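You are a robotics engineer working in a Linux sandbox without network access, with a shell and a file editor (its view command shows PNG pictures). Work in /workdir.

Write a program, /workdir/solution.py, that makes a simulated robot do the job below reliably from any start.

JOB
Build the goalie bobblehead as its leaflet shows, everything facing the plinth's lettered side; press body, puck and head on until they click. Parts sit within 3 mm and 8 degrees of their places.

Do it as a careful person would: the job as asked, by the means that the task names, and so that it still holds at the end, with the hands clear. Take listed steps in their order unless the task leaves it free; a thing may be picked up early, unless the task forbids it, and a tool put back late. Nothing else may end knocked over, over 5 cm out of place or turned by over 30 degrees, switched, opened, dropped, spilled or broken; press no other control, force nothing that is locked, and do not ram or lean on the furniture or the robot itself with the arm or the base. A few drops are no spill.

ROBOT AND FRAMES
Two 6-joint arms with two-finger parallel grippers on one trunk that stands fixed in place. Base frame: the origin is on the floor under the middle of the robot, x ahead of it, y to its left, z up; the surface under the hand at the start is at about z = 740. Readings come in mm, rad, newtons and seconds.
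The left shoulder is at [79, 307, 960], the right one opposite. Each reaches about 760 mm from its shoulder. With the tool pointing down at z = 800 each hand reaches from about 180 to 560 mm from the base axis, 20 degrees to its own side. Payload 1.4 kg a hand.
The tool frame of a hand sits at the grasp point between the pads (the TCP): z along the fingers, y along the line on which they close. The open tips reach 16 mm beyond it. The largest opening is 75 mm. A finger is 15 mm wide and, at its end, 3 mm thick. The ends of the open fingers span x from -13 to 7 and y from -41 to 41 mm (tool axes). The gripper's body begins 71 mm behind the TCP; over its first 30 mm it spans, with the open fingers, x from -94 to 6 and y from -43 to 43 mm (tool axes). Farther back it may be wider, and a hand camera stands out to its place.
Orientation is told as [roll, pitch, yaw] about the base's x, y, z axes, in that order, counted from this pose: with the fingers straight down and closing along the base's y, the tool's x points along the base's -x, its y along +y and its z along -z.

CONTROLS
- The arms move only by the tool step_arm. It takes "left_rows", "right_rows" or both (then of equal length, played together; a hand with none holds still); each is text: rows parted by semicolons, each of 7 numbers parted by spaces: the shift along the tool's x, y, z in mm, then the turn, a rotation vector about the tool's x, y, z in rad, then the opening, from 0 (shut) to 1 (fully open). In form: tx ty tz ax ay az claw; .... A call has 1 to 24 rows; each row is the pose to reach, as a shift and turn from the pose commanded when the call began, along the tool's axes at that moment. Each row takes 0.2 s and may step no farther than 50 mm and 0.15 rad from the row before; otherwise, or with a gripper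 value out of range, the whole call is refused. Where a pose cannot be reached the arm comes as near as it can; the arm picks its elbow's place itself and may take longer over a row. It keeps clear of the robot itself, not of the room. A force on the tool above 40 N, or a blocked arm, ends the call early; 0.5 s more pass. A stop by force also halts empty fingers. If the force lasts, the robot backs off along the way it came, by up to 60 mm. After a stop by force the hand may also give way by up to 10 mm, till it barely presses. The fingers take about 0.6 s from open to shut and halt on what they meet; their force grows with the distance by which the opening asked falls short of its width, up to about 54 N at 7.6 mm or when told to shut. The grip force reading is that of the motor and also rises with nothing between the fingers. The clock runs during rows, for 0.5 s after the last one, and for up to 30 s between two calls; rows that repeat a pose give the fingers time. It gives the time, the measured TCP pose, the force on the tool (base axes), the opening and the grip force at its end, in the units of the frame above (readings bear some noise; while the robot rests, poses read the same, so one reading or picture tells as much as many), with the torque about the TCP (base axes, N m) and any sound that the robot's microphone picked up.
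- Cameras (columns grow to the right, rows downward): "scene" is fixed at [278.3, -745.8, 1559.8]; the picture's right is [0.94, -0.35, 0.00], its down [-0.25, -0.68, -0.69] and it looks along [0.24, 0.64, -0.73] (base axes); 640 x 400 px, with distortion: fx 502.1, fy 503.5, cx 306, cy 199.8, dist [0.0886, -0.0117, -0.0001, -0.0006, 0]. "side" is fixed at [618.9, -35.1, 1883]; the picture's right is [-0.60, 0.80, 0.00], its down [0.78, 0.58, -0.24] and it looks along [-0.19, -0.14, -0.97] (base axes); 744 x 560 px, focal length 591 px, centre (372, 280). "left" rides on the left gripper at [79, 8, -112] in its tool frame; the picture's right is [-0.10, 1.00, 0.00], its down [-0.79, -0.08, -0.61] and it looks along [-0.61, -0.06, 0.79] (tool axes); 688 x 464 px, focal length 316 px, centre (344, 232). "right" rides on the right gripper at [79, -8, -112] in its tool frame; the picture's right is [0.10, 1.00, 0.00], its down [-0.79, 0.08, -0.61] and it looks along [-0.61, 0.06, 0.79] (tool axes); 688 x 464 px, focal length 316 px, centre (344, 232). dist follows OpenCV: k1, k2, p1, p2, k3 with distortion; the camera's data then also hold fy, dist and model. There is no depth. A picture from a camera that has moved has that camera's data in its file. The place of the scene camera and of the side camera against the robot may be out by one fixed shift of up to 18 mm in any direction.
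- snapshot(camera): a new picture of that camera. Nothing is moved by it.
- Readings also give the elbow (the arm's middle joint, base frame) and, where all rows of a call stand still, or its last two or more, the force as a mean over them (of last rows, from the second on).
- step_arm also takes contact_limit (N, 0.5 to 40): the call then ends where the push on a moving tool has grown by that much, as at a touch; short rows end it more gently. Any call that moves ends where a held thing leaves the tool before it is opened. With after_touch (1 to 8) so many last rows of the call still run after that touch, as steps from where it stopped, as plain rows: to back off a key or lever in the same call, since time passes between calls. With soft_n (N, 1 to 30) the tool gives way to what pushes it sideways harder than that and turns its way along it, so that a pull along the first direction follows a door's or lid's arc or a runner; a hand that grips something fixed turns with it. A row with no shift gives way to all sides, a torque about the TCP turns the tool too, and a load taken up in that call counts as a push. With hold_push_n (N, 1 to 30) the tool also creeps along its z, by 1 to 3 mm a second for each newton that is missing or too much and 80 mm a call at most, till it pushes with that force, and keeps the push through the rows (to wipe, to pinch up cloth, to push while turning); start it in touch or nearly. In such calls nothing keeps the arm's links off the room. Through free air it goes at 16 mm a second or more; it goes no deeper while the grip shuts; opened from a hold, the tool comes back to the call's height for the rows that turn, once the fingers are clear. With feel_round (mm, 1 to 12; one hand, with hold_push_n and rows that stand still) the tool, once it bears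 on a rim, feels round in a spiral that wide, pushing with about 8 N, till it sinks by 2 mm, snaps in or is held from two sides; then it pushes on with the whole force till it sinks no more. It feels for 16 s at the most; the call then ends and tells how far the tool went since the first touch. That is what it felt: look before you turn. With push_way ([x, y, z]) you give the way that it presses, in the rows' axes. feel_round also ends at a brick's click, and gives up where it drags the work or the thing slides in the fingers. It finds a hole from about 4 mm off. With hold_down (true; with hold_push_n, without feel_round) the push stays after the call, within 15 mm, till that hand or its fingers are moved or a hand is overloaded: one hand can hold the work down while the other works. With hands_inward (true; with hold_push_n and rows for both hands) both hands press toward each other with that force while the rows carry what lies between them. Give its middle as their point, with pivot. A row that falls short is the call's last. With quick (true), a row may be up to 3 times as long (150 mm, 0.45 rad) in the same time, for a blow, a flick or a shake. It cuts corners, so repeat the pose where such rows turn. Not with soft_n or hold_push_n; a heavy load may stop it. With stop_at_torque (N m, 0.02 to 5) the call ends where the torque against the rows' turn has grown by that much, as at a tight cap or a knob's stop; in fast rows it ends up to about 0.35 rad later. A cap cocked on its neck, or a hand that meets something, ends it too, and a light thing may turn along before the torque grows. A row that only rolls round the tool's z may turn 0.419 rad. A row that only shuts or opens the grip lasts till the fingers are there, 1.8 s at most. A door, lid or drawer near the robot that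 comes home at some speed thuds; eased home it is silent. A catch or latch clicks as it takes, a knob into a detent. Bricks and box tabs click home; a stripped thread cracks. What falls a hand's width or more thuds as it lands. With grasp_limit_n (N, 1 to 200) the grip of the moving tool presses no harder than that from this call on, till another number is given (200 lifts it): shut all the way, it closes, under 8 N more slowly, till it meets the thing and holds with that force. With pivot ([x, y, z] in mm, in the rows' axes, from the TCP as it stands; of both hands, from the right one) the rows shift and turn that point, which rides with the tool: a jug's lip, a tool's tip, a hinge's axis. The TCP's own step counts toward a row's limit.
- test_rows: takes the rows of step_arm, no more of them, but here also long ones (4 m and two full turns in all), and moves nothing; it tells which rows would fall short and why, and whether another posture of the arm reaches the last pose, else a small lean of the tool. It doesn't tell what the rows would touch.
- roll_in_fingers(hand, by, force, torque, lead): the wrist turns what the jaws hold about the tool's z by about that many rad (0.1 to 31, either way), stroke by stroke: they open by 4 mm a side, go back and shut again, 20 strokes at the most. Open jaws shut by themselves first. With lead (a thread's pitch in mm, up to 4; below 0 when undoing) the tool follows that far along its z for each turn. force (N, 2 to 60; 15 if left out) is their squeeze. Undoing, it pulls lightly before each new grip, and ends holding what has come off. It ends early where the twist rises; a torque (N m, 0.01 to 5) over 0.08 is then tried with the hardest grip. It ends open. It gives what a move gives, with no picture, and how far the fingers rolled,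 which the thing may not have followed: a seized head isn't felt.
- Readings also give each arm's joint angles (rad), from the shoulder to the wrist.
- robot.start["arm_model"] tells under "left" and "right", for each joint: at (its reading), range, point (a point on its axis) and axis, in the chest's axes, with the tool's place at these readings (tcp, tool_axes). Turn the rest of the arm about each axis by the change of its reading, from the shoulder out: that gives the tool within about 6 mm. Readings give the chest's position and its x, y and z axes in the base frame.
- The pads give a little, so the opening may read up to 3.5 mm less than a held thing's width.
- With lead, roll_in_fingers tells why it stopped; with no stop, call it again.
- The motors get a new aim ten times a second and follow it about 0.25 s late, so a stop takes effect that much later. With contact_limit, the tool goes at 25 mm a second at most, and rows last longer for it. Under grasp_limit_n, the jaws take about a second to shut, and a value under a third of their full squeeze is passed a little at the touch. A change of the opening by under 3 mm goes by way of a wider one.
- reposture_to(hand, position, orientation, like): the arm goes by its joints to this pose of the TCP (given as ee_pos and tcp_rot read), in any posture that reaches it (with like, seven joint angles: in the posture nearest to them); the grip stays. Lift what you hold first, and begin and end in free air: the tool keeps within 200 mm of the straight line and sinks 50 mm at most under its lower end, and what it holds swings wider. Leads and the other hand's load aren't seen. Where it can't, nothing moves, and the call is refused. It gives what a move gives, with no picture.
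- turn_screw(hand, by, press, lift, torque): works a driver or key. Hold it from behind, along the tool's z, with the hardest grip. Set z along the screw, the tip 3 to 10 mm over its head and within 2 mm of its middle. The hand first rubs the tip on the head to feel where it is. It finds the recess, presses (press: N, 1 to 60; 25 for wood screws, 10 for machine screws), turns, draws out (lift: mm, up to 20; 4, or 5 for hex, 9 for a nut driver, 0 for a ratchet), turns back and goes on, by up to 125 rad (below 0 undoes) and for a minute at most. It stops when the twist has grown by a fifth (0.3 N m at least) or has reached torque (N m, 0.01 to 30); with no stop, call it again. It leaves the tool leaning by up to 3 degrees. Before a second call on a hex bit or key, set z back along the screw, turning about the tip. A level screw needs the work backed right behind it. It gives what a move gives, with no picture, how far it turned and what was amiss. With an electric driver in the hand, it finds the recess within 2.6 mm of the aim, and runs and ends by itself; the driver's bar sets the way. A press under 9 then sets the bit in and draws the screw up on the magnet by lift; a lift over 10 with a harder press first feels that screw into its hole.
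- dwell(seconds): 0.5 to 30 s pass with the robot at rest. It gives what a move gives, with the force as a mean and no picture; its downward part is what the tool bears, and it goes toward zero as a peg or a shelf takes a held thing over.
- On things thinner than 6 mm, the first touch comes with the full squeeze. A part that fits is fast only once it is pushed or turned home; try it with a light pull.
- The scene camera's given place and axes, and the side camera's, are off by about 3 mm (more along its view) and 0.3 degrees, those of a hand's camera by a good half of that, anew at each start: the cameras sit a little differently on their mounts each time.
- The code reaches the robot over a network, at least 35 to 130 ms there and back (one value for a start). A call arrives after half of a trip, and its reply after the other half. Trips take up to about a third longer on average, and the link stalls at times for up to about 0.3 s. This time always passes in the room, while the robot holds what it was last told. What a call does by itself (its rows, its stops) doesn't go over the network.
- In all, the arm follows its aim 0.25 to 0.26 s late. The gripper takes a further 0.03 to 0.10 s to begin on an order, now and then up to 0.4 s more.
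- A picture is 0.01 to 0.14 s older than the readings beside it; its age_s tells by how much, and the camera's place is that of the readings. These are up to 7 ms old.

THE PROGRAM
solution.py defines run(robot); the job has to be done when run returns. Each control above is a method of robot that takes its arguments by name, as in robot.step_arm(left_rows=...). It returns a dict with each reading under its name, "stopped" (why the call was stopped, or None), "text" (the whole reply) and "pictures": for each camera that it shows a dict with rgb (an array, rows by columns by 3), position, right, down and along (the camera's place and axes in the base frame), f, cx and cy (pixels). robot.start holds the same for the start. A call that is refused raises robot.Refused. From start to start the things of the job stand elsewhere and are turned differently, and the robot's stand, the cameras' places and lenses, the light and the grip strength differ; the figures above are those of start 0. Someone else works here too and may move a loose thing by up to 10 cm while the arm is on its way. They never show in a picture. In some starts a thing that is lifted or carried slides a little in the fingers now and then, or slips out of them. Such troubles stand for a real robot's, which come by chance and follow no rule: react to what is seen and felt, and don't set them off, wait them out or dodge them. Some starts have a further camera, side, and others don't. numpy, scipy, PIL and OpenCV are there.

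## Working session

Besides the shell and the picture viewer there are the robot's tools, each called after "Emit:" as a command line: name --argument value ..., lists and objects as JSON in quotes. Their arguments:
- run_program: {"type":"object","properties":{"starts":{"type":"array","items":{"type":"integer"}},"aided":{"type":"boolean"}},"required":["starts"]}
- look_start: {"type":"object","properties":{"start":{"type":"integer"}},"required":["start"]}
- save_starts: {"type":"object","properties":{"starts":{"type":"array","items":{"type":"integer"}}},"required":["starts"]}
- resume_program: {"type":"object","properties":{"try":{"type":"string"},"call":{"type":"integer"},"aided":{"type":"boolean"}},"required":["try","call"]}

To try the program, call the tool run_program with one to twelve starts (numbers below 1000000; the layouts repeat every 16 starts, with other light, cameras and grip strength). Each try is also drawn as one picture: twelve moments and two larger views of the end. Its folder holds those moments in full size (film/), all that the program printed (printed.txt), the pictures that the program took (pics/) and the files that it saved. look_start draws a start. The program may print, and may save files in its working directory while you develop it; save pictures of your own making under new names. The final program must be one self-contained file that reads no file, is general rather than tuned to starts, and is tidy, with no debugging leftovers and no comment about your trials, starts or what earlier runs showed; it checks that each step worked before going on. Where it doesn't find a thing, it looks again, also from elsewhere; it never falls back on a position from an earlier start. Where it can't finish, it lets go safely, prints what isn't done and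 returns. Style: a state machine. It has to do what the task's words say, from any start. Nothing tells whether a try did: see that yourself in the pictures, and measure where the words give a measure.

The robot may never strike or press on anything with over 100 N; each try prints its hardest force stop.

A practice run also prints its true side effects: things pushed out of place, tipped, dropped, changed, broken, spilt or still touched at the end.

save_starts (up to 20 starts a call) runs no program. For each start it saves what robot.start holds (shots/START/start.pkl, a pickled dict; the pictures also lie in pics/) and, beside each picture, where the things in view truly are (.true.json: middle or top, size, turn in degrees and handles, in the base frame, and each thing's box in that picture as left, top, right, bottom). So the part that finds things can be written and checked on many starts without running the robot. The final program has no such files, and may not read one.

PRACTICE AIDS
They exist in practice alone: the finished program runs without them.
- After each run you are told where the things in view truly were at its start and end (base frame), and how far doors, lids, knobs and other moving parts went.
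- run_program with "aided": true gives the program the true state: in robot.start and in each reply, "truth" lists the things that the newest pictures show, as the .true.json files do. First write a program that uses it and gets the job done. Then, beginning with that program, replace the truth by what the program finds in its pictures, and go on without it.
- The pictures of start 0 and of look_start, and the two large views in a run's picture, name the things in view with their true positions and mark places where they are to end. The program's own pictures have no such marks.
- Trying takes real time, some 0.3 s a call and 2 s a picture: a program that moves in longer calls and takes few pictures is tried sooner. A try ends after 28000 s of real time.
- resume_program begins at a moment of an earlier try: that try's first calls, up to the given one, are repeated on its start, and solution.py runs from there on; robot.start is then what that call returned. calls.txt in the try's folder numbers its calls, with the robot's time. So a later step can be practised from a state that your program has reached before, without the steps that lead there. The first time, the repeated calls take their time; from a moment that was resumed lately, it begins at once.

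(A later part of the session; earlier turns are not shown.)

```bash
cd /workdir && cat src/i_plan.py src/j_sight.py
```

```text
# ---------------------------------------------------------------- choosing grips

# A hold: the point between the pads, the lean of the closing line, the sides to come from, the spot of
# the pads that meets the point, the width there, the opening before and after, its drawback, and the
# slope on which the hand comes in, if not along its fingers.
Hold = namedtuple('Hold', 'centre lean spins pad width opening cost slope', defaults=[None])
Grip = namedtuple('Grip', 'hand width opening way gate cost')
Leg = namedtuple('Leg', 'part side grip start seat cost swept')
PITCHES = (0.1, 0.25, 0.4, 0.55, 0.7, 0.85, 1.0, 1.1, 1.2, 1.28, 1.35, 1.42)
ODD_PITCHES = (*np.arange(-3.05, 0, 0.15), *np.arange(1.55, 3.15, 0.15))
HOLDS = {
    'backdrop': [Hold((0, 0, 50), 0, (0, np.pi), (-2, 0, 3), 72, WIDEST, 0, 0),
                 Hold((0, 0, 65), 0, (0, np.pi), (-2, 0, 3), 72, WIDEST, 0.5, 0),
                 Hold((0, 0, 80), 0, (0, np.pi), (-2, 0, 3), 72, WIDEST, 1.5, 0),
                 Hold((0, 0, 84), 0, (0,), (2, 0, 10), 72, WIDEST, 4, np.pi / 2),
                 Hold((0, 0, 84), 0, (-0.1, 0.1), (2, 0, 8), 72, WIDEST, 7, np.pi / 2)],
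    'body': [Hold((0, -2, 66), 0, (0, np.pi), (-2, 0, 6), 58.6, WIDEST, 0),
             Hold((0, 0, 81), 0, (0, np.pi), (-2, 0, 6), 52, WIDEST, 3),
             Hold((0, 0, 72), 0, (np.pi / 2, -np.pi / 2), (0, 0, 10), 27, 60, 3)],
    'stick': [Hold((-19.3, 0, 34), -0.19, (0, np.pi), (0, 0, 10), 9.6, 26, 3),
              Hold((-24.1, 0, 54), -0.18, (0, np.pi), (0, 0, 10), 6.4, 26, 0.5),
              Hold((-27.3, 0, 72), -0.18, (0, np.pi), (0, 0, 10), 5.8, 26, 1.5)],
    'puck': [Hold((0, 0, 7), 0, (0,), (3.5, 0, 13.5), 18, 32, 0)],
    'head': [Hold((0, 1, 43), 0, [spin], (-2, 0, 4), 47 + 6 * np.sin(spin) ** 2, WIDEST, 0) for spin in ROUND]}
TIP_PADS = {'backdrop': (-0.5, 0, 15), 'stick': (-0.5, 0, 15), 'body': (0, 0, 11)}    # for a part that lies


@functools.lru_cache(None)
def grips(name, fallen):
    """The grips on a part. Each comes in along `way`; its fingers are clear of the part `gate` mm before."""
    shape, holds, found = SHAPES[name], HOLDS[name], []
    if fallen and name in TIP_PADS:
        holds = holds + [hold._replace(pad=TIP_PADS[name], cost=hold.cost + 2) for hold in holds]
    for hold in holds:
        for spin, pitch in itertools.product(hold.spins, PITCHES + ODD_PITCHES * fallen):
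            facing = shift(*hold.centre) @ turn('y', hold.lean) @ turn('z', np.pi / 2 + spin)
            hand = facing @ turn('y', -pitch) @ FINGERS_DOWN @ shift(*-np.array(hold.pad))
            way = hand[:3, 2] if hold.slope is None else (facing @ turn('y', hold.slope))[:3, 0]
            spheres, shut, room = hand_spheres(hold.opening), hand_spheres(hold.width), (hold.opening - hold.width) / 2
            passing = apply(hand, spheres[:, :3]) - np.arange(0, 90, 4.0)[:, None, None] * way
            gap = shape.distance(passing, spheres[:, 3]).min(1)
            if gap.min() > min(4, room - 0.6) and shape.distance(apply(hand, shut[:, :3]), shut[:, 3]).min() > -3.5:
                gate = 4.0 * np.flatnonzero(gap < room + 3).max(initial=3) + 6
                found.append(Grip(hand, hold.width, hold.opening, way, gate, hold.cost))
    return found


def backed(grip, distance):
    return shift(*(-distance * grip.way)) @ grip.hand


def lift(name):
    return 20 + max(15, SEATS[name].depth)


def pitch_of(hand):
    return np.arctan2(-hand[..., 2, 0], -hand[..., 2, 2])


def strain(q):
    """How much worse than an easy one each posture is; infinite where it is out of reach."""
    margin = LINKAGE.margin(q)
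    return np.where(margin > 0.07, 30 * np.maximum(0, 0.35 - margin) ** 2 + 0.5 * q[..., 4] ** 2
                    + 2 * np.maximum(0, 1.2 - q[..., 2]) ** 2, np.inf)


def blind(belief, side, hand):
    """Whether the camera of a hand that has this pose on a part fails to see the part's foot from above."""
    camera = hand @ belief.local[side + ' camera']
    _, down, ahead = apply(inv(camera), -10 * UP)
    return down < -0.67 * ahead or unit(camera[:3, 3])[2] < 0.2


def lays(belief, name):
    """The ways to put a part on the table between legs: upright, as it lies now, or half turned over."""
    down = -belief.pose(name)[2, :3]
    lying = belief.parent[name] == 'world' and down[2] > -0.95
    if name in IN_REST:
        return [SHAPES[name].lying((0, np.sign(down[1]) or 1, 0))] * int(lying)
    downs = [down] * int(lying) + [down * [1, 1, 0] + [0, 0.01, 0]] * int(down[2] > 0.3)
    return [np.eye(4)] + [SHAPES[name].lying(each) for each in downs]


class Planner:
    """Finds the cheapest way of a part to its seat, in legs between which it is put on the table."""

    def __init__(self, belief, ground, failures):
        self.belief, self.ground, self.failures = belief, ground, failures

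    def stops(self, name, scene, vacate):
        spots, seat = self.ground.spots(scene), self.belief.pose('plinth')
        if vacate is not None:
            low = vacate[vacate[:, 2] - vacate[:, 3] < TABLE + SHAPES[name].high[2] + 25]
            spots = spots[(cdist(spots[:, :2], low[:, :2]) - low[:, 3]).min(1, initial=99) > 55]
        places = stand(spots[:, :1], spots[:, 1:2], heading(seat) + ROUND[::2]).reshape(-1, 4, 4)
        return np.reshape([places @ lay for lay in lays(self.belief, name)], (-1, 4, 4))

    def effort(self, name, side, grip, poses):
        """The cost of one grip on a part at each of these poses, whatever else stands there."""
        hands, cost, spheres = poses @ grip.hand, np.full(len(poses), np.inf), hand_spheres(grip.opening)
        k = (hands[:, 2, :3] @ spheres[:, :3].T - spheres[:, 3]).min(1) + hands[:, 2, 3] > TABLE - 1
        k &= (poses[:, 2, :3] @ grip.way < 0.1) & (hands[:, 2, 2] < 0)
        k &= (poses[:, 2, 2] < 0.95) | (pitch_of(hands) > -0.8)
        cost[k] = strain(self.belief.posture(side, hands[k])) + 3 * (pitch_of(hands[k]) - 0.45) ** 2
        return cost + grip.cost / 2 + 4 * self.failures.count((name, side, grip.hand.tolist()))

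    def leg(self, name, ignored=(), vacate=None, held=None):
        """The first leg of the way. With `held`, a side and a grip, the part is in that grip already.

        With `vacate`, spheres that another way sweeps, the leg ends on the table and clear of them.
        """
        belief, seat, spins = self.belief, SEATS[name], turn('z', ROUND if name == 'puck' else ROUND[:1])
        starts, goals = belief.pose(name) @ spins, belief.pose('plinth') @ seat.pose @ spins
        if seat.base != 'plinth':
            goals = goals @ SEATS[seat.base].pose
        rooms = {side: Room(belief, self.ground, side, [name, *ignored], parked=True) for side in SIDES}
        poses = np.concatenate([starts, goals, self.stops(name, rooms['left'].scene, vacate)])
        ends = np.arange(len(starts), len(starts) + len(goals))
        options = [held] * bool(held) + list(itertools.product(SIDES, grips(name, bool(starts[0, 2, 2] < 0.95))))
        cost, postures = np.transpose([self.effort(name, *option, poses) for option in options]), {}
        cost[ends] = 2 * cost[ends] + [0 if pitch_of(grip.hand) > 0 else np.inf for _, grip in options]
        if held:
            cost[:len(starts)], cost[0, 0], postures[0, 0] = np.inf, 0, belief.joints[held[0]][None]
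        useful = np.isfinite(cost).any(0)
        cost, options = cost[:, useful], list(itertools.compress(options, useful))
        for _ in range(2000 if options else 0):
            total, path = cheapest(cost, len(starts), ends, vacate is None)
            if total == np.inf:
                break
            if all(pair in postures for pair in path):
                (start, k), (end, _) = path[:2]
                swept = [belief.spheres(options[k][0], postures[i, k], hand_spheres(options[k][1].opening)) for i, k in path]
                swept = np.vstack([np.c_[centres.reshape(-1, 3), np.tile(radii, len(centres))] for centres, radii in swept])
                goal = seat._replace(pose=seat.pose @ spins[end - ends[0]]) if end in ends else Seat('world', poses[end], 0, False)
                return Leg(name, *options[k], poses[start], goal, total, swept)
            for i, k in set(path) - set(postures):
                side, grip = options[k]
                hands = [poses[i] @ backed(grip, d) for d in np.linspace(0, grip.gate + 25, 4)]
                q = postures[i, k] = belief.posture(side, np.array(hands + [shift(z=z) @ hands[0] for z in (15, lift(name))]))
                gap = rooms[side].clearance(q, hand_spheres(grip.opening)).min()
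                sight = rooms[side].sight(hands[0], poses[i][:3, 3] + 12 * UP if i in ends else hands[0][:3, 3])
                cost[i, k] += max(0, 14 - gap) ** 2 / 25 + max(0, 4 - gap) ** 2
                cost[i, k] += 14 if i in ends and blind(belief, side, grip.hand) else 5 * np.clip(8 - sight, 0, 8)
                if gap < 0 or LINKAGE.margin(q).min() < 0.04:
                    cost[i, k] = np.inf
        return None

    def in_the_way(self, leg, name, movable):
        """The movable part that spoils the way of another, if any, and the room that this way needs."""
        ideal = self.leg(name, movable) if movable else None
        if not ideal or (leg and leg.cost < ideal.cost + 4):
            return None, None
        gaps = [shape.distance(apply(inv(T), ideal.swept[:, :3]), ideal.swept[:, 3]).min()
                for shape, T in self.belief.scene('world', movable)]
        return movable[np.argmin(gaps)], ideal.swept


def cheapest(cost, starts, ends, direct):
    """The best chain of up to five legs in a table of costs (poses by grips), as pairs of pose and grip."""
    poses, options = (np.arange(n) for n in cost.shape)
    reached, trail, best = np.where(poses < starts, 0, np.inf), [], (np.inf, [])
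    for legs in range(5):
        origin = (reached[:, None] + cost).argmin(0)
        held = reached[origin] + cost[origin, options] + 12
        if held.min() >= best[0]:
            break
        choice = (held + cost).argmin(1)
        reached = held[choice] + cost[poses, choice]
        trail.append((origin, choice))
        end, path = ends[reached[ends].argmin()], []
        total = reached[end] if legs or direct else np.inf
        for origin, choice in trail[::-1]:
            path = [(origin[choice[end]], choice[end]), (end, choice[end])] + path
            end = path[0][0]
        best = min(best, (total, path))
        reached[:ends[-1] + 1] = np.inf
    return best


# ---------------------------------------------------------------- finding things

# A first sieve: circles (height, radius) about a thing's middle and the paints that should show on them.
BARE = -1
PROBES = {'plinth': [(16, 8, [GLOSS]), (14, 26, [GLOSS]), (9, 78, [BARE])],
          'rest': [(45, 14, [PURPLE]), (87, 2, [GREEN]), (40, 75, [BARE])],
          'body': [(76, 7, [PURPLE, WHITE]), (80, 12, [PURPLE, GREEN]), (28, 8, [WHITE, GREEN, GREY]), (40, 52, [BARE])],
          'head': [(48, 10, [PURPLE]), (32, 18, [PURPLE, WHITE]), (32, 52, [BARE])],
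          'puck': [(5, 3, [BLACK]), (5, 17, [BARE]), (5, 26, [BARE])]}
FALLEN_PROBES = {'backdrop': [(3, 8, [PURPLE, GREY]), (3, 18, [PURPLE, GREY]), (3, 68, [BARE])],
                 'body': [(20, 9, [PURPLE]), (18, 18, [PURPLE, GREEN, BLACK]), (10, 75, [BARE])],
                 'stick': [(3, 3, [BLACK]), (3, 30, [BARE])],
                 'head': [(26, 8, [PURPLE, WHITE]), (26, 18, [PURPLE, WHITE]), (26, 52, [BARE])],
                 'puck': [(8, 3, [BLACK]), (8, 20, [BARE]), (8, 28, [BARE])]}
SEEN = {**dict.fromkeys(SHAPES, 0.42), 'plinth': 0.5, 'backdrop': 0.55}    # the least score of a true fit
Sight = namedtuple('Sight', 'side joints view')
Finding = namedtuple('Finding', 'score belief')


def as_at(belief, sight):
    """The belief with the arm where it was for this picture."""
    belief = belief.moved()
    belief.arm_moved(sight.side, sight.joints)
    return belief


def in_view(view, T, name):
    return view.shows(view.project(apply(T, MARKS[name][None])))[0]


def sieve(view, camera, probes, odds_of_place):
    """The likeliest places on the table for a thing, by the colours in a picture: (promise, x, y)."""
    cells = np.stack(np.meshgrid(np.arange(120, 860, 5.0), np.arange(-800, 650, 5.0), TABLE), -1)[:, :, 0]
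    promise = odds_of_place(cells[..., :2])
    for height, radius, paints in probes:
        centre = apply(inv(camera), cells + height * UP)
        odds = blur(view.odds[..., paints].sum(-1).clip(0, 1) * view.clear, 0.7)
        reach = radius * view.f / centre[..., 2:].clip(50)
        circle = [sample(odds, view.project(centre) + reach * way) for way in turn('z', ROUND[::2])[:, :2, 0]]
        promise = promise * np.mean(circle, axis=0) * view.shows(view.project(centre))
    peaks = (promise == ndimage.maximum_filter(promise, 13)) & (promise > 0.02)
    return sorted(zip(promise[peaks], *cells[peaks][:, :2].T), reverse=True)[:3]


def seek(belief, view, camera, name, rounds=2):
    """Searches for a thing with all that sits on it. Returns how well it shows, and the belief so guided."""
    family = belief.family(name)
    others = belief.scene(camera, [other for other in belief.things() if other not in family])
    for _ in range(rounds):
        group = belief.scene(camera, family)
        score, T = Finder(view, group, belief.spread(name, camera), others).search(group)
        belief = belief.told(name, camera, T, doubt(2, 2, 0.03, 0.03))
    return score, belief


def fit(prior, guess, view, camera, name):
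    """Fits a thing with all that sits on it. Returns how well it then shows, and the belief."""
    shown = prior.family(name)
    everything = shown + [other for other in prior.things() if other not in shown]

    def outlines(trial):
        scene = trial.scene(camera, everything)
        edges = {member: outline(view, scene, i) for i, member in enumerate(shown)}
        if 'backdrop' in edges:
            edges['backdrop'] = with_net(view, scene, shown.index('backdrop'), edges['backdrop'])
        return edges

    fitted, share = prior.fitted(view, camera, outlines, guess, (2.5, 2, 1.5, 1, 1))
    before, after = (sum(len(edges.uv) for edges in outlines(each).values()) for each in (prior, fitted))
    return Finding((seek(fitted, view, camera, name, 1)[0] + share) / 2 * min(1, 1.3 * after / (before + 1)), fitted)


def best(findings):
    return max(findings, key=lambda finding: finding.score)


def find_again(belief, view, camera, name, trust=0.04):
    """Fits a thing where it is expected, and also as if it had been shifted or had slid.

    The second fit is taken only if it scores better by more than `trust`.
    """
    steady = fit(belief, seek(belief, view, camera, name)[1], view, camera, name)
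    if steady.score + trust > 1:
        return steady
    parent, jolted, pivot = belief.parent[name], belief.moved(), np.eye(4)
    if parent == 'world':
        jolted.jolt(name, 12, 0.2)
    elif parent in SIDES:
        pivot = inv(belief.local[name])
        jolted.loosen(name, [0.7, 0.5, 0.7, 0.04, 0.12, 0.04], pivot)
        jolted.loosen(name, doubt(1, 6, 0, 0), inv(belief.pose(name)) @ shift(*belief.middle(name)))
    else:
        jolted.loosen(name, doubt(1, 2, 0.08, 0.03))
    guess, findings = seek(jolted, view, camera, name)[1], [steady._replace(score=steady.score + trust)]
    for lean in (0, -0.07, 0.07, -0.14, 0.14) if name == 'backdrop' else (0,):
        change = np.zeros(len(belief.P))
        change[belief.block[name]] = adjoint(shift(*pivot[:3, 3]))[:, 3] * lean
        findings.append(fit(jolted, guess.moved(change), view, camera, name))
    return steady if best(findings) is findings[0] else best(findings)


def still_there(belief, sights, name):
    """Whether any of these pictures shows a thing about where it is believed to be."""
    for sight in sights:
        there, camera = as_at(belief, sight), sight.side + ' camera'
        if in_view(sight.view, there.pose(name, camera), name) and find_again(there, sight.view, camera, name).score > 0.5:
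            return True
    return False


def recognise(belief, view, camera, name, poses):
    """Tries a loose thing at each of these poses, roughly, and returns the best finding."""
    trials = [seek(belief.with_loose(name, T, 15, 0.2), view, camera, name, 1) for T in poses]
    findings = []
    for (_, guess), T in sorted(zip(trials, poses), key=lambda pair: -pair[0][0])[:3 + len(poses) // 20]:
        prior = belief.with_loose(name, shift(*(guess.pose(name) - T)[:2, 3]) @ T, 30, 0.3)
        guess = prior.told(name, camera, guess.pose(name, camera), doubt(3, 3, 0.1, 0.1))
        findings.append(fit(prior, seek(guess, view, camera, name, 2)[1], view, camera, name))
    return best(findings)


def poses_at(name, x, y, fallen):
    """The poses of a thing that stands or lies at a place on the table, facing all ways."""
    lays = [SHAPES[name].lying(down) for down in DOWN[name]] if fallen else [shift(*-MARKS[name][:2])]
    turns = 1 if name == 'puck' and not fallen else 12 if name in ('puck', 'head') and fallen else 16
    return np.concatenate([stand(x, y, np.arange(turns) * 2 * np.pi / turns) @ lay for lay in lays])


def known_poses(belief, name):
    """Where a thing was last seen, and the seats that a part may have dropped into."""
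    seats = [seats[name] for seats in (IN_REST, SEATS) if name in seats and seats[name].base in belief.things()]
    poses = [belief.pose(seat.base) @ seat.pose @ shift(z=0.3 * seat.depth * seat.clicks) for seat in seats]
    if name in belief.things():
        steps = (0,) if name in SEATS else range(-90, 91, 30)
        poses += [shift(x, y) @ belief.pose(name) for x, y in itertools.product(steps, steps)]
    return poses


def search(belief, sights, name, odds_of_place, upset):
    """Findings of a loose thing in these pictures, each with its picture, the likeliest first.

    A part is also tried lying down if things have been upset, or if it is not seen standing.
    """
    beliefs, found = [as_at(belief, sight) for sight in sights], []

    def attempt(i, poses):
        view, camera = sights[i].view, sights[i].side + ' camera'
        poses = [T for T in poses if in_view(view, inv(beliefs[i].pose(camera)) @ T, name)]
        if poses:
            score, guess = recognise(beliefs[i], view, camera, name, poses)
            found.append((Finding(score * odds_of_place(guess.middle(name)[:2]) ** 0.3, guess), sights[i]))

    for i in range(len(sights)) if upset or len(sights) == 1 else ():
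        attempt(i, known_poses(belief, name))
    for fallen, probes in enumerate((PROBES, FALLEN_PROBES)):
        if name in probes and (upset or max((finding.score for finding, _ in found), default=0) < 0.55):
            leads = [(*lead, i) for i, sight in enumerate(sights)
                     for lead in sieve(sight.view, beliefs[i].pose(sight.side + ' camera'), probes[name], odds_of_place)]
            for _, x, y, i in sorted(leads, reverse=True)[:10 if len(sights) > 1 else 2]:
                poses = poses_at(name, x, y, fallen)
                attempt(i, poses[::7] if len(poses) > 100 and len(sights) > 1 else poses)

    def merit(pair):
        return pair[0].score + 0.03 * len(agreeing(found, pair[0], name))

    return sorted(found, key=merit, reverse=True)


def agreeing(found, finding, name):
    """Those of the findings that show a thing about as well, and in about the same pose, as this one."""
    T = finding.belief.pose(name)
    return [(other, sight) for other, sight in found if other.score > finding.score - 0.15
            and np.linalg.norm(other.belief.middle(name) - finding.belief.middle(name)) < 70
            and np.linalg.norm(untwist(inv(T) @ other.belief.pose(name))[3:]) < 0.35]


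def joined(belief, found, name):
    """The belief after taking in the best finding and those that agree with it, one from each picture."""
    belief = belief.with_loose(name, found[0][0].belief.pose(name), 50, 0.3)
    for finding, sight in {id(pair[1]): pair for pair in agreeing(found, found[0][0], name)[::-1]}.values():
        prior, camera = as_at(belief, sight), sight.side + ' camera'
        guess = prior.told(name, camera, finding.belief.pose(name, camera), doubt(0.3, 0.3, 0.01, 0.01))
        belief = fit(prior, guess, sight.view, camera, name).belief
    return belief
```

```bash
cd /workdir && cat src/l_job.py
```

```text
# ---------------------------------------------------------------- the job

OVERVIEW = np.array([0.0, -0.3, 1.72, 1.48, 0, 0])
PATIENCE = 24    # so many steps may fail before the job is given up


def next_aim(eye, misses):
    """The likeliest place of a seat's mouth about the one that is seen from the direction `eye`.

    Sight errs most along its own line. A miss tells where the mouth is not, and how high its rim lies.
    """
    places = np.stack(np.meshgrid(*[np.linspace(-4, 4, 25)] * 3), -1).reshape(-1, 3)
    odds = np.exp(-0.5 * (places @ inv(0.9 ** 2 * np.eye(3) + 1.6 ** 2 * np.outer(eye, eye)) * places).sum(1))
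    for miss in misses:
        odds *= 1 - 0.8 * np.exp(-0.5 * ((places - miss)[:, :2] ** 2).sum(1) / 0.8 ** 2)
        odds *= np.exp(-0.5 * (places[:, 2] - min(miss[2], 1.5) - 0.3) ** 2 / len(misses))
    return places[odds.argmax()] * [1, 1, 0]


def within(centre, radius):
    """The odds of places on the table, for a thing that should be about that near to a centre."""
    return lambda places: np.exp(-(np.linalg.norm(places - centre[:2], axis=-1) / radius) ** 6)


class Job(Skills):
    """The state machine. A state is a method that does its step, checks it and returns the next state."""

    def __init__(self, robot):
        super().__init__(robot)
        self.todo, self.measures, self.reviewed = list(SEATS), {}, False
        self.leg, self.eye, self.misses, self.setbacks, self.sunk, self.snaps_before = None, None, [], 0, np.inf, 0
        self.troubles, self.failures, self.refuted, self.upset = 0, [], [], False

    def run(self):
        state = self.start
        while state:
            try:
                state = state()
            except (Trouble, self.robot.Refused) as trouble:
                print(f'{state.__name__}: {trouble}')
                self.troubles += 1
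                state = self.recover if self.troubles < PATIENCE + 3 else self.finish

    @property
    def arm(self):
        return self.arms[self.leg.side]

    @property
    def holding(self):
        return bool(self.leg and self.held(self.arm))

    @property
    def lost(self):
        return [name for name in SHAPES if self.doubts[name] >= LOST]

    @property
    def unchecked(self):
        return [part for part in SEATS if part not in self.todo and part not in self.measures]

    # ---- finding the things

    def start(self):
        for arm in self.arms.values():
            self.park(arm)
            self.calibrate(arm)
        return self.survey

    def survey(self):
        """Looks over the whole table, for the things that are lost and for what else stands on it."""
        sights, variation = [], 0.2 * np.sin(2.4 * self.troubles)
        for side, arm in self.arms.items():
            for azimuth in (0.45, -0.1, -0.65):
                self.travel(arm, OVERVIEW + [SIDES[side] * (azimuth + variation), 0, 0, 0, 0, 0])
                sights.append(Sight(side, arm.joints, self.picture(arm)))
                self.tint[side] = np.median([sight.view.tint for sight in sights if sight.side == side], axis=0)
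        for part in self.unchecked:
            self.dismiss(part)
        for name in self.belief.things():
            if self.belief.parent[name] == 'world' and not still_there(self.belief, sights, name):
                self.doubts[name] = LOST
        for name in set(self.lost) & set(SEATS):
            self.belief.forget(name)
        for name in self.lost:
            self.find(name, sights)
        self.ground = Ground(self.belief, [(s.view, as_at(self.belief, s).pose(s.side + ' camera')) for s in sights])
        return self.choose

    def odds(self, name, near):
        """The odds of places for a thing, less where others are and where it was looked for in vain."""
        taken = [self.belief.middle(other) for other in self.belief.things()
                 if self.belief.root(other) != name and other not in self.lost]
        unlikely = [within(place, 40) for place in taken + [place for other, place in self.refuted if other == name]]
        return lambda places: near(places) * np.min([1 - 0.5 * there(places) for there in unlikely], axis=0, initial=1)

    def find(self, name, sights):
        """Searches the pictures of a survey for a thing."""
        if name == 'rest' and name not in self.belief.things():
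            self.belief.put(name, 'world', stand(FREE, 0, 0), 0)
            for part, seat in IN_REST.items():
                self.belief.put(part, name, seat.pose, doubt(0.5, 0.3, 0.015, 0.005))
        near = within(np.zeros(2), 1000) if name == 'plinth' else within(self.belief.middle('plinth'), 600)
        found = search(self.belief, sights, name, self.odds(name, near), self.upset)
        if not found or found[0][0].score < 0.3:
            self.upset = True
            raise Trouble(f'the {name} is nowhere to be seen')
        self.belief, self.doubts[name] = joined(self.belief, found, name), GLIMPSED

    def inspect(self, name):
        """Looks at a thing from near by. If its place is in doubt, it is searched for round about."""
        root, arm = self.belief.root(name), self.approach(name)
        if not self.doubts[root]:
            return self.look(arm, name)
        place = self.belief.middle(root)
        sight = Sight(arm.side, arm.joints, self.picture(arm))
        found = search(self.belief, [sight], root, self.odds(root, within(place, 190)), self.upset)
        if not found or found[0][0].score < SEEN[root] + 0.05:
            self.refuted += [(root, place)] * (self.doubts[root] == LOST - 1)
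            raise self.not_seen(arm, root)
        self.belief, self.doubts[root] = joined(self.belief, found, root), 0

    # ---- taking a part

    def choose(self):
        """Plans the next leg: of the leaflet's next part, or of a later one that stands in its way."""
        self.leg, self.eye, self.misses, self.setbacks = None, None, [], 0
        if self.troubles >= PATIENCE:
            return self.finish
        if self.ground is None or self.lost:
            return self.survey
        if self.doubts['plinth']:
            self.inspect('plinth')
        if self.unchecked:
            return self.verify
        if not self.todo:
            return self.finish if self.reviewed else self.review
        part = self.todo[0]
        self.inspect(part)
        planner = Planner(self.belief, self.ground, self.failures)
        leg = planner.leg(part)
        blocker, swept = planner.in_the_way(leg, part, [name for name in self.todo[1:] if name not in IN_REST])
        if blocker:
            self.inspect(blocker)
            leg = Planner(self.belief, self.ground, self.failures).leg(blocker, vacate=swept) or leg
        if not leg:
            self.ground, self.troubles = None, self.troubles + 3
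            raise Trouble(f'no grip brings the {part} to its place')
        self.leg = leg
        if leg.part == 'puck':
            self.belief = self.belief.with_loose('puck', leg.start, 2, 0.03)
        return self.reach

    def reach(self):
        """Brings the open fingers round the part, looking at it again on the way."""
        arm, grip, part = self.arm, self.leg.grip, self.leg.part
        scale = np.diag(1 / np.array([2, min(1.2, (grip.opening - grip.width) / 6), 2, 0.02, 0.04, 0.02]))

        def tips():
            return apply(self.belief.pose(part) @ grip.hand, hand_spheres(grip.opening)[:, :3])[:, 2].min() - TABLE

        def goal(distance):
            return shift(z=max(0, 4 - tips())) @ self.belief.pose(part) @ backed(grip, distance)

        def astray():
            self.look(arm, part)
            return np.linalg.norm(self.miss(arm, np.eye(4), goal(0))[:3])

        arm.fingers(grip.opening)
        self.travel(arm, self.belief.posture(arm.side, goal(grip.gate + 25)))
        self.look(arm, part)
        self.slide(arm, goal(grip.gate))
        self.look(arm, part)
        self.steer(arm, np.eye(4), goal(grip.gate), scale)
        for distance in (0.6 * grip.gate, 0):
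            self.slide(arm, goal(distance), 8)
            self.steer(arm, np.eye(4), goal(distance), scale)
        miss = astray()
        if 4 < miss < 16:
            self.steer(arm, np.eye(4), goal(0), scale)
            miss = astray()
        if miss > 10:
            raise Trouble(f'the {part} is not between the fingers')
        if tips() < 3:
            self.lower(arm, np.eye(4), 8)
        return self.grasp

    def gripped(self):
        width = self.leg.grip.width
        return max(width - 8, 2) < self.arm.width < width + 8

    def check_grip(self):
        if not self.gripped():
            raise Trouble(f'the {self.leg.part} is not in the fingers as it should be')

    def grasp(self):
        """Shuts the fingers, lifts the part and measures how it sits in them."""
        arm, part = self.arm, self.leg.part
        arm.fingers(0)
        self.check_grip()
        self.snaps_before, self.sunk, axis = arm.snaps, np.inf, self.belief.pose(part)[:3, 2]
        self.belief.attach(part, arm.side)
        self.belief.loosen(part, [0.7, 1.5, 0.7, 0.03, 0.025, 0.03], inv(self.belief.local[part]))
        self.belief.loosen(part, doubt(0, 0, 0.03, 0))    # the fingers may have tipped it on its foot
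        self.slide(arm, shift(*lift(part) * (axis if axis[2] > 0.95 else UP)) @ self.belief.pose(arm.side))
        self.check_grip()
        self.look(arm, part)
        return self.carry if self.leg.seat.depth else self.set_down

    # ---- putting a part on

    def mouth(self, height=0.0):
        """The part's pose when it is that high over the mouth of its seat."""
        seat = self.leg.seat
        return shift(z=seat.depth + height) @ self.belief.pose(seat.base) @ seat.pose

    def height(self):
        return (self.belief.pose(self.leg.part) - self.mouth())[2, 3]

    def hand_for(self, T):
        """The pose of the hand that gives the held part this pose."""
        return T @ self.belief.pose(self.leg.side, self.leg.part)

    def watch(self):
        """Measures the held part against what it goes on."""
        if self.eye is not self.arm:
            self.look(self.arm, self.leg.part, trust=0.1)
        self.look(self.eye, self.leg.part, self.leg.seat.base, trust=0.1)

    def carry(self):
        """Brings the part near its seat. The other hand's camera watches if its own cannot, or has not done well."""
        arm, leg, other = self.arm, self.leg, self.arms[OTHER[self.leg.side]]
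        watched = blind(self.belief, arm.side, self.belief.pose(arm.side, leg.part)) or self.setbacks % 3 == 2
        back = shift(z=25) if watched else shift(*(-45 * leg.grip.way * [1, 1, 0] + 35 * UP))
        self.eye = arm
        self.travel(arm, self.belief.posture(arm.side, self.hand_for(self.mouth() @ back)))
        self.check_grip()
        if watched:
            cost, q = self.vantage(other, leg.seat.base, alone=False)
            if cost < 20:
                self.travel(other, q, alone=False)
                self.eye = other
        self.look(self.eye, leg.seat.base, leg.part, trust=0.07)
        return self.align

    def align(self):
        """Steers the part to where a turn of the shoulder alone lowers it into its seat."""
        arm, part, across = self.arm, self.leg.part, 0.55
        self.slide(arm, self.hand_for(self.mouth(12)))
        scale = np.diag(1 / doubt(across, 2, 0.035, across / SHAPES[part].high[0]))
        for _ in range(4):
            self.check_grip()
            self.watch()
            point = self.belief.local[part]
            arc = (adjoint(inv(point)) @ LINKAGE.jacobian(arm.q))[:3, 1]
            scale[:2, 2] = -arc[:2] / arc[2] / across
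            aim = next_aim(unit(self.belief.pose(self.eye.side + ' camera', part)[:3, 3]), self.misses)
            if self.steer(arm, point, self.mouth() @ shift(*(aim + 4.5 * arc / arc[2])), scale):
                break
        return self.insert

    def seated(self):
        seat = self.leg.seat
        if seat.clicks:
            return self.arm.snaps > self.snaps_before and self.height() < 10 - seat.depth
        return -seat.depth - 4 < self.sunk < -0.55 * seat.depth

    def clicks_missing(self, parts):
        """How many of these parts have not clicked, or have popped loose again, by what was heard."""
        return sum(SEATS[part].clicks for part in parts) - sum(arm.snaps - arm.pops for arm in self.arms.values())

    def firmest(self):
        """The most force that the part may be pressed with at its present height."""
        seat = self.leg.seat
        if self.seated():
            return 24 if seat.clicks else 4 * (self.sunk > 2 - seat.depth)
        if not -seat.depth - 4 < self.sunk < -1.8:
            return 4
        return 24 if seat.clicks and self.sunk < 9 - seat.depth else 8

    def insert(self):
        """Sinks the part by small steps. It presses harder only once it is seen to have gone in."""
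        arm, part, seat, force = self.arm, self.leg.part, self.leg.seat, 2
        parts = [name for name in SEATS if name == part or name not in self.todo]
        self.lower(arm, self.belief.local[part], self.height() + 2.5)
        landing = (inv(self.mouth()) @ self.belief.pose(part))[:3, 3]
        for _ in range(30):
            before = self.height()
            self.press(arm, part, self.mouth(max(before - 3, -seat.depth - 1)), force)
            self.check_grip()
            if seat.clicks and self.seated() and self.clicks_missing(parts) <= 0:
                break
            if before - self.height() < 1:
                self.watch()
                self.sunk = self.height()
                if force == 2:
                    landing[2] = self.sunk
                force += 2 if force < 8 else 4
                if force > self.firmest():
                    break
        arm.relax()
        if self.seated():
            return self.release
        self.misses, self.sunk = [*self.misses, landing], np.inf
        if len(self.misses) % 4 == 0 or abs(landing[2]) > 2.5:
            raise Trouble(f'the {part} does not go into its seat')
        self.slide(arm, shift(z=12 - self.height()) @ self.belief.pose(arm.side))
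        return self.align

    def set_down(self):
        """Puts the part on the table, lowering it till it rests there."""
        arm, point = self.arm, self.belief.local[self.leg.part]
        self.travel(arm, self.belief.posture(arm.side, self.hand_for(self.mouth(30))))
        if self.gripped() and not self.doubts[self.leg.part]:
            self.look(arm, self.leg.part)
            point = self.belief.local[self.leg.part]
        self.slide(arm, self.hand_for(self.mouth(10)))
        self.steer(arm, point, self.mouth(8), np.diag(1 / np.array([5, 5, 5, 0.03, 0.03, 0.06])))
        self.lower(arm, point, self.height() + 15)
        arm.relax()
        return self.release

    def back_off(self):
        arm, grip = self.arm, self.leg.grip
        arm.fingers(grip.opening)
        self.slide(arm, self.belief.pose(arm.side) @ inv(grip.hand) @ backed(grip, grip.gate + 25))

    def release(self):
        part, seat = self.leg.part, self.leg.seat
        if seat.depth:
            self.belief.put(part, seat.base, seat.pose, doubt(0.7, 0.5, 0.03, 0.03))
            self.todo.remove(part)
        else:
            self.belief = self.belief.with_loose(part, seat.pose, 5, 0.1)
        self.doubts[part] = 0
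        self.back_off()
        return self.verify if seat.depth else self.choose

    # ---- checking the work

    def measure(self, part, view, camera):
        """Measures a part against its seat in a picture, and notes the result if it is within the bounds."""
        seat, belief = SEATS[part], self.belief.moved()
        belief.put(part, seat.base, seat.pose, doubt(1, 2, 0.04, 0.04))
        score, belief = find_again(belief, view, camera, part)
        off = untwist(inv(seat.pose) @ belief.local[part])
        distance, angle = np.linalg.norm(off[:3]), np.degrees(np.linalg.norm(off[3:]))
        if score >= SEEN[part] and distance < 3 and angle < 8:
            self.belief, self.doubts[part] = belief, 0
            self.measures[part] = f'{distance:.1f} mm and {angle:.1f} degrees from its place'

    def dismiss(self, part):
        """Gives up a part that was not seen in its place. If it has no click to vouch for it, it is done again."""
        self.doubts[part] = 0
        if SEATS[part].clicks:
            self.measures[part] = 'clicked on, but not seen to be within 3 mm and 8 degrees of its place'
        else:
            self.todo = [name for name in SEATS if name == part or name in self.todo]
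            self.doubts[part], self.upset = LOST, True
            self.belief.forget(part)

    def verify(self):
        """Measures the parts that have been put on; one that seems amiss is looked at from elsewhere."""
        arm, self.leg, self.eye = self.eye, None, None
        arm = arm or self.approach(self.unchecked[0])
        view = self.look(arm, 'plinth')
        for part in self.unchecked:
            self.measure(part, view, arm.side + ' camera')
        for part in self.unchecked:
            self.bad_views.append(self.belief.pose(arm.side + ' camera')[:3, 3])
            self.doubts[part] += 1
            if self.doubts[part] == LOST:
                self.dismiss(part)
        return self.choose

    def review(self):
        """Has all parts measured once more, now that the last one is on."""
        self.measures, self.reviewed, self.eye = {}, True, self.approach('body')
        return self.verify

    # ---- when a step has failed

    def recover(self):
        """Gets the hand clear of the work, with the part if it is still held and not yet in its seat."""
        if not self.leg:
            return self.choose
        arm, part = self.arm, self.leg.part
        self.setbacks += 1
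        if not self.holding:
            if not self.doubts[self.belief.root(part)]:
                self.failures.append((part, arm.side, self.leg.grip.hand.tolist()))
            return self.withdraw
        if arm.width < 2:
            self.belief.forget(part)
            self.doubts[part], self.upset = LOST, True
            return self.withdraw
        if self.leg.seat.depth and np.linalg.norm((self.belief.pose(part) - self.mouth())[:2, 3]) < 10:
            if self.seated():
                arm.relax()
                return self.release
            self.slide(arm, shift(z=max(30 - self.height(), 5)) @ self.belief.pose(arm.side))
        if self.troubles >= PATIENCE or self.lost or not self.gripped() or self.setbacks > 5:
            return self.abandon
        return self.regauge

    def withdraw(self):
        with contextlib.suppress(Trouble):
            self.back_off()
        return self.choose

    def regauge(self):
        """Measures the held part anew, with the bare table behind it, and its base; then plans on from there."""
        arm, leg = self.arm, self.leg
        self.inspect('plinth')
        before = self.belief.local[leg.part]
        self.belief.loosen(leg.part, np.array([0.5, 0.2, 0.5, 0.01, 0.035, 0.01]) * (1 + self.doubts[leg.part]), inv(before))
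        self.look(arm, leg.part, trust=0.02)
        if np.linalg.norm((self.belief.local[leg.part] - before)[:3, 3]) > 1.5:
            self.misses = []
        grip = leg.grip._replace(hand=inv(self.belief.local[leg.part]))
        self.leg = Planner(self.belief, self.ground, self.failures).leg(leg.part, held=(arm.side, grip)) or leg
        return self.carry if self.leg.seat.depth else self.set_down

    def abandon(self):
        """Chooses the nearest free spot of the table for the held part, as it hangs, to begin afresh with it."""
        part, T = self.leg.part, self.belief.pose(self.leg.part)
        spots = self.ground.spots(self.belief.scene('world', [name for name in self.belief.things() if name != part]))
        if not len(spots):
            return self.finish
        x, y, _ = spots[np.linalg.norm(spots - T[:3, 3], axis=1).argmin()]
        lay = SHAPES[part].lying(-T[2, :3])
        self.failures.append((part, self.leg.side, self.leg.grip.hand.tolist()))
        self.leg = self.leg._replace(seat=Seat('world', stand(x, y, heading(T @ inv(lay))) @ lay, 0, False))
        self.doubts[part], self.upset = MISSED, True
        return self.set_down

    def finish(self):
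        """Lets go of what may still be held, takes the hands away and reports."""
        steps = [lambda: self.lower(self.arm, np.eye(4), 150), self.back_off] if self.holding else []
        for step in steps + [functools.partial(self.park, arm) for arm in self.arms.values()]:
            with contextlib.suppress(Trouble, self.robot.Refused):
                step()
        for part in SEATS:
            print(f'{part}:', 'not done' if part in self.todo else self.measures.get(part, 'put on, but not measured'))
        if self.clicks_missing(set(SEATS) - set(self.todo)) > 0:
            print('not done: a part has popped loose and has not clicked again')


def run(robot):
    Job(robot).run()
```

```bash
cd /workdir && cat src/k_skills.py src/g_arm.py
```

```text
# ---------------------------------------------------------------- moving by sight

SUBSETS = np.array(list(itertools.product((0.0, 1.0), repeat=6)))[1:]
LANDING_NOISE = np.array([3.0, 3.0, 2.5, 5.0, 2.5, 2.5]) / 1000
GLIMPSED, MISSED, LOST = 1, 2, 4    # degrees of doubt about a thing's place; each look that fails adds one


class Skills:
    """The robot's senses and motions, all by way of one belief."""

    def __init__(self, robot):
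        self.robot, self.ground, self.tint = robot, None, dict.fromkeys(SIDES)
        self.arms = {side: Arm(robot, side) for side in SIDES}
        self.belief, self.bad_views = Belief(self.arms), []
        self.doubts = Counter(dict.fromkeys(PROBES, LOST))
        for arm in self.arms.values():
            arm.listener = lambda arm=arm: self.belief.arm_moved(arm.side, arm.joints)
            arm.pair = list(self.arms.values())
            arm.listener()

    def held(self, arm):
        return [name for name in self.belief.things() if self.belief.parent[name] == arm.side]

    def calibrate(self, arm):
        """Learns how a camera sits on its hand from the fingers in its picture."""
        camera, view = arm.side + ' camera', View(self.robot.snapshot(camera=arm.side)['pictures'][arm.side])
        self.belief, _ = self.belief.fitted(
            view, camera, lambda trial: {arm.side: finger_outline(view, trial.pose(arm.side, camera), arm.width)},
            self.belief, (9, 8, 6, 4, 3, 2, 1.5, 1, 1))

    def picture(self, arm):
        view = View(self.robot.snapshot(camera=arm.side)['pictures'][arm.side], self.tint[arm.side])
        for each in self.arms.values():
            if each is arm or self.held(each):
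                view.hide_hand(self.belief.pose(arm.side + ' camera', each.side), each.width)
        return view

    def look(self, arm, *names, trust=0.04):
        """Updates the belief from a new picture of these things and of what they sit on.

        The greater the trust, the less readily a held part is believed to have slid in the fingers.
        Only the camera of the hand that holds it can tell that.
        """
        view = self.picture(arm)
        for name in dict.fromkeys(each for name in names if name in SHAPES for each in (self.belief.root(name), name)):
            afar = self.belief.parent[name] == OTHER[arm.side]
            firmness = np.inf if afar else trust if self.belief.parent[name] == arm.side else 0.04
            score, belief = find_again(self.belief, view, arm.side + ' camera', name, firmness)
            if score < SEEN[name] - 0.1 * afar:
                raise self.not_seen(arm, name)
            self.belief, self.doubts[name] = belief, 0
        return view

    def not_seen(self, arm, name):
        self.doubts[name] = max(self.doubts[name] + 1, MISSED)
        self.bad_views.append(self.belief.pose(arm.side + ' camera')[:3, 3])
        return Trouble(f'the {name} is not seen where it should be')

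    def bulk(self, arm):
        """Spheres that fill a hand and what it holds."""
        cargo = [cargo_spheres(*thing) for thing in self.belief.scene(arm.side, self.held(arm))]
        return np.vstack([hand_spheres(arm.width), *cargo])

    def travel(self, arm, goal, alone=True):
        """Takes an arm to a posture by a way that is clear. If it is to be alone, the other arm is parked first."""
        if alone:
            self.park(self.arms[OTHER[arm.side]])
        if LINKAGE.margin(goal) < -0.01:
            raise Trouble(f'the {arm.side} hand cannot reach its goal')
        held = self.held(arm)
        arm.follow(Room(self.belief, self.ground, arm.side, held).route(arm.q, goal, self.bulk(arm), bool(held)), 40)

    def park(self, arm):
        if np.abs(arm.q - PARK[arm.side]).max() > 0.1:
            self.travel(arm, PARK[arm.side], alone=False)

    def vantage(self, arm, name, alone=True):
        """The cost and the posture of an arm's best near view of a thing, from where no look has just failed.

        A hand that holds a part sees the thing beside the part. Flat things show badly from the side.
        """
        belief, side, held = self.belief, arm.side, self.held(arm)
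        middle = apply(belief.pose(name), SHAPES[name].middle)
        distances = 175 if self.doubts[belief.root(name)] >= MISSED else 125 if alone else (110, 150, 190, 230)
        grid = np.meshgrid(ROUND, np.arange(0.05, 1.2, 0.15), (-90, 90) if held else 0, distances)
        azimuth, pitch, aside, distance = (each.ravel() for each in grid)
        hands = shift(*middle) @ turn('z', azimuth) @ turn('y', -pitch) @ FINGERS_DOWN @ shift(-10, aside, -distance)
        q, eyes = belief.posture(side, hands), (hands @ belief.local[side + ' camera'])[:, :3, 3]
        gap = Room(belief, self.ground, side, held, alone).clearance(q, self.bulk(arm))
        free = Room(belief, self.ground, side, [*belief.family(name), *held], alone).sight(hands, middle)
        cost = strain(q) + 5 * (pitch - 0.6) ** 2 + (distance - 125) / 100
        cost += np.maximum(0, 45 - gap) ** 2 / 60 + np.maximum(0, 25 - free) / 5
        cost += 3 * unit(apply(inv(belief.pose(name)), eyes)[:, :2])[:, 0] ** 8
        cost += sum(5 * np.exp(-((eyes - eye) ** 2).sum(1) / 100 ** 2) for eye in self.bad_views[-3:])
        return cost.min() + (np.abs(arm.q - PARK[side]).max() < 0.1), q[cost.argmin()]

    def approach(self, name):
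        """Brings a camera near a thing, that of the hand that holds a part if any does. Returns that arm."""
        arms = [arm for arm in self.arms.values() if self.held(arm)] or self.arms.values()
        (cost, q), arm = min(((self.vantage(arm, name), arm) for arm in arms), key=lambda option: option[0][0])
        if cost > 45:
            self.doubts[self.belief.root(name)] += 1
            raise Trouble(f'no camera gets near the {name}')
        self.travel(arm, q)
        return arm

    def slide(self, arm, hand, pace=12):
        """Takes the hand to a pose along a straight line."""
        start = self.belief.pose(arm.side)
        step = untwist(inv(start) @ hand)
        way = self.belief.posture(arm.side, np.array([start @ twist(t * step) for t in np.linspace(0, 1, 9)]))
        if LINKAGE.margin(way).min() < -0.01:
            raise Trouble(f'the {arm.side} hand cannot reach its goal')
        arm.follow(way[1:] - np.linspace(way[0] - arm.q, 0, 9)[1:], pace)

    def miss(self, arm, point, goal):
        """The motion, in its own axes, that takes a frame that rides with the hand to its goal."""
        return untwist(inv(self.belief.pose(arm.side) @ point) @ goal)

    def steer(self, arm, point, goal, scale):
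        """Nudges such a frame till its scaled miss is under 1, each time by the few joints that promise most.

        Returns whether it was there from the first.
        """
        for nudges in range(10):
            miss = scale @ self.miss(arm, point, goal)
            if np.abs(miss).max() < 1 + 0.07 * nudges:
                break
            J = scale @ adjoint(inv(point)) @ LINKAGE.jacobian(arm.q)
            steps = np.linalg.pinv(J * SUBSETS[:, None]) @ miss * SUBSETS
            left = ((steps @ J.T - miss) ** 2).sum(1) + 0.5 * SUBSETS @ ((J * LANDING_NOISE) ** 2).sum(0).clip(0, 6)
            step = steps[left.argmin()]
            arm.nudge(step + np.where(step != 0, arm.play + np.sign(step) * arm.PLAY, 0))
        return nudges == 0

    def lower(self, arm, point, distance):
        """Lowers a frame that rides with the hand by the shoulder alone, that far or till it rests on something."""
        start, command = self.belief.pose(arm.side) @ point, arm.q + arm.lag.mean(0)
        lever = -start[2, :3] @ (adjoint(inv(point)) @ LINKAGE.jacobian(arm.q))[:3, 1]
        command[1] = arm.q[1] + arm.lag[1, 1]
        while True:
            left = (self.belief.pose(arm.side) @ point - start)[2, 3] + distance
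            if left < 1 or (command[1] - arm.q[1] - arm.lag[1, 1]) * lever > 3.5:
                return
            command[1] += min(left, 8) / lever
            arm.send([command] * 2)

    def press(self, arm, part, goal, force):
        """Draws a held part toward its goal and pushes it down there with about that force.

        The command leads the soft arm by 80 mm at most, or the arm would count as blocked.
        """
        point = self.belief.local[part]
        J = adjoint(inv(point)) @ LINKAGE.jacobian(arm.q)
        step = np.linalg.solve(J, self.miss(arm, point, goal))
        give = J[2] * arm.YIELD
        command = arm.q + step + np.clip(3 * step, *arm.lag) - give * min(force, 80 / np.linalg.norm(J[:3] @ give))
        arm.send([*np.linspace(arm.command, command, 6)[1:], command])


# ---------------------------------------------------------------- driving an arm

class Arm:
    """Drives one arm. Its joints are soft and stick, so a command leads each moving joint by its lag."""
    LAG = np.array([0.007, 0.024, 0.013, 0.018, 0.015, 0.015])
    PLAY = np.array([3.3, 1.6, 0.2, 0.5, 1.1, 1.4]) / 1000
    YIELD = np.array([13, 13.2, 13.3, 72, 82, 62]) / 1e6    # rad for each N mm

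    def __init__(self, robot, side):
        model, chest = robot.start['arm_model'][side], np.array(robot.start['chest position'], float)
        self.robot, self.side, self.opening = robot, side, WIDEST
        self.foot = shift(*(chest + np.array(model['point'][0]) * [1, 1, 0]))
        self.command = LINKAGE.inverse(inv(self.foot) @ pose(chest + model['tcp'], np.transpose(model['tool_axes'])))
        self.q, self.play, self.lag = self.command, np.zeros(6), np.array([-self.LAG, self.LAG])
        self.snaps, self.pops, self.listener, self.pair = 0, 0, lambda: None, [self]
        self.read(robot.start)

    def read(self, reply):
        roll, pitch, yaw = reply[self.side + '_tcp_rot']
        tool = shift(*reply[self.side + '_ee_pos']) @ turn('z', yaw) @ turn('y', pitch) @ turn('x', roll) @ FINGERS_DOWN
        before, self.q = self.q, LINKAGE.inverse(inv(self.foot) @ tool)
        self.reply, self.width = reply, reply[self.side + '_width']
        far = np.abs(self.q - before) > 0.03
        self.play = np.where(far, self.q - self.command, self.play + before - self.q).clip(-self.PLAY, self.PLAY)
        self.listener()

    @property
    def joints(self):
        """The readings, less the gears' play and with the give under the hand's weight."""
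        return self.q + self.play + LINKAGE.sag(self.q)

    def send(self, commands, **options):
        """Plays joint commands, one to a row; a step that is too long for a row is split."""
        path = [self.command]
        for q in commands:
            step = untwist(inv(LINKAGE.forward(path[-1])) @ LINKAGE.forward(q))
            rows = int(max(np.linalg.norm(step[:3]) / 42, np.linalg.norm(step[3:]) / 0.13)) + 1
            path += list(np.linspace(path[-1], q, rows + 1)[1:])
        for i in range(1, len(path), 24):
            steps = inv(LINKAGE.forward(self.command)) @ LINKAGE.forward(path[i:i + 24])
            rows = ';'.join(' '.join(f'{v:.5f}' for v in (*untwist(T), self.opening / WIDEST)) for T in steps)
            reply = self.robot.step_arm(**{self.side + '_rows': rows}, **options)
            self.command = path[i:i + 24][-1]
            self.snaps += reply['text'].count('snap')
            self.pops += reply['text'].count('pop')
            for arm in self.pair:    # an arm creeps while it rests
                arm.read(reply)
            if reply['stopped']:
                for arm in self.pair:
                    arm.regain()
                raise Trouble(f'the {self.side} arm was stopped: {reply["stopped"]}')

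    def regain(self):
        """After a stop the commanded poses of both arms are unknown; this sets one to where it stands."""
        self.command = self.q
        position, orientation = (self.reply[self.side + key] for key in ('_ee_pos', '_tcp_rot'))
        with contextlib.suppress(self.robot.Refused):
            self.read(self.robot.reposture_to(hand=self.side, position=position, orientation=orientation))

    def drive(self, rows, lead, slack=20):
        """Passes through postures, a row each, and learns the lags from where the joints come to rest."""
        commands, start = [], self.q
        for a, b in zip([start, *rows], rows):
            lead = np.clip(lead + 10 * (b - a), *self.lag)
            commands.append(b + lead)
        self.send(commands + commands[-1:] * 2)
        short = rows[-1] - self.q
        gap = (LINKAGE.forward(rows[-1]) - LINKAGE.forward(self.q))[:3, 3]
        if np.linalg.norm(gap - UP * np.clip(gap[2], 0, 18)) > slack:    # a load may pull the hand down
            self.relax()
            raise Trouble(f'the {self.side} hand is held up')
        stuck = np.abs(self.q - start) < 0.0004
        for lag, sign in zip(self.lag, (-1, 1)):
            lag += np.where(lead == lag, 0.6 * short + 0.002 * sign * stuck, 0).clip(-0.02, 0.02)
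            lag[:] = sign * np.clip(sign * lag, 0.1 * self.LAG, 2.2 * self.LAG)

    def follow(self, way, pace):
        """Goes along a line of postures, easing in and out, at up to `pace` mm a row."""
        way = np.array([self.q, *way])
        T = LINKAGE.forward(way)
        turns = Rotation.from_matrix((inv(T[:-1]) @ T[1:])[:, :3, :3]).magnitude()
        gone = np.r_[0, np.cumsum(np.maximum(np.linalg.norm(np.diff(T[:, :3, 3], axis=0), axis=1), 300 * turns))]
        t = np.linspace(0, 1, int(1.7 * gone[-1] / pace) + 3)[1:]
        t = gone[-1] * (t - 0.7 * np.sin(2 * np.pi * t) / (2 * np.pi))
        rows = np.transpose([np.interp(t, gone, q) for q in way.T])
        self.drive(rows, np.clip(self.command - self.q, *self.lag) / 2, 9 + pace / 2)

    def nudge(self, step):
        """Turns some joints a little; the others are unloaded, so that their friction holds them."""
        self.drive([self.q + step], np.select([step < 0, step > 0], list(self.lag), self.lag.mean(0)))

    def relax(self):
        neutral = self.q + self.lag.mean(0)
        self.send([(self.command + neutral) / 2, neutral, neutral])

    def fingers(self, opening):
        if opening != self.opening:
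            self.opening = opening
            self.send([self.q + self.lag.mean(0)] * 4)
```

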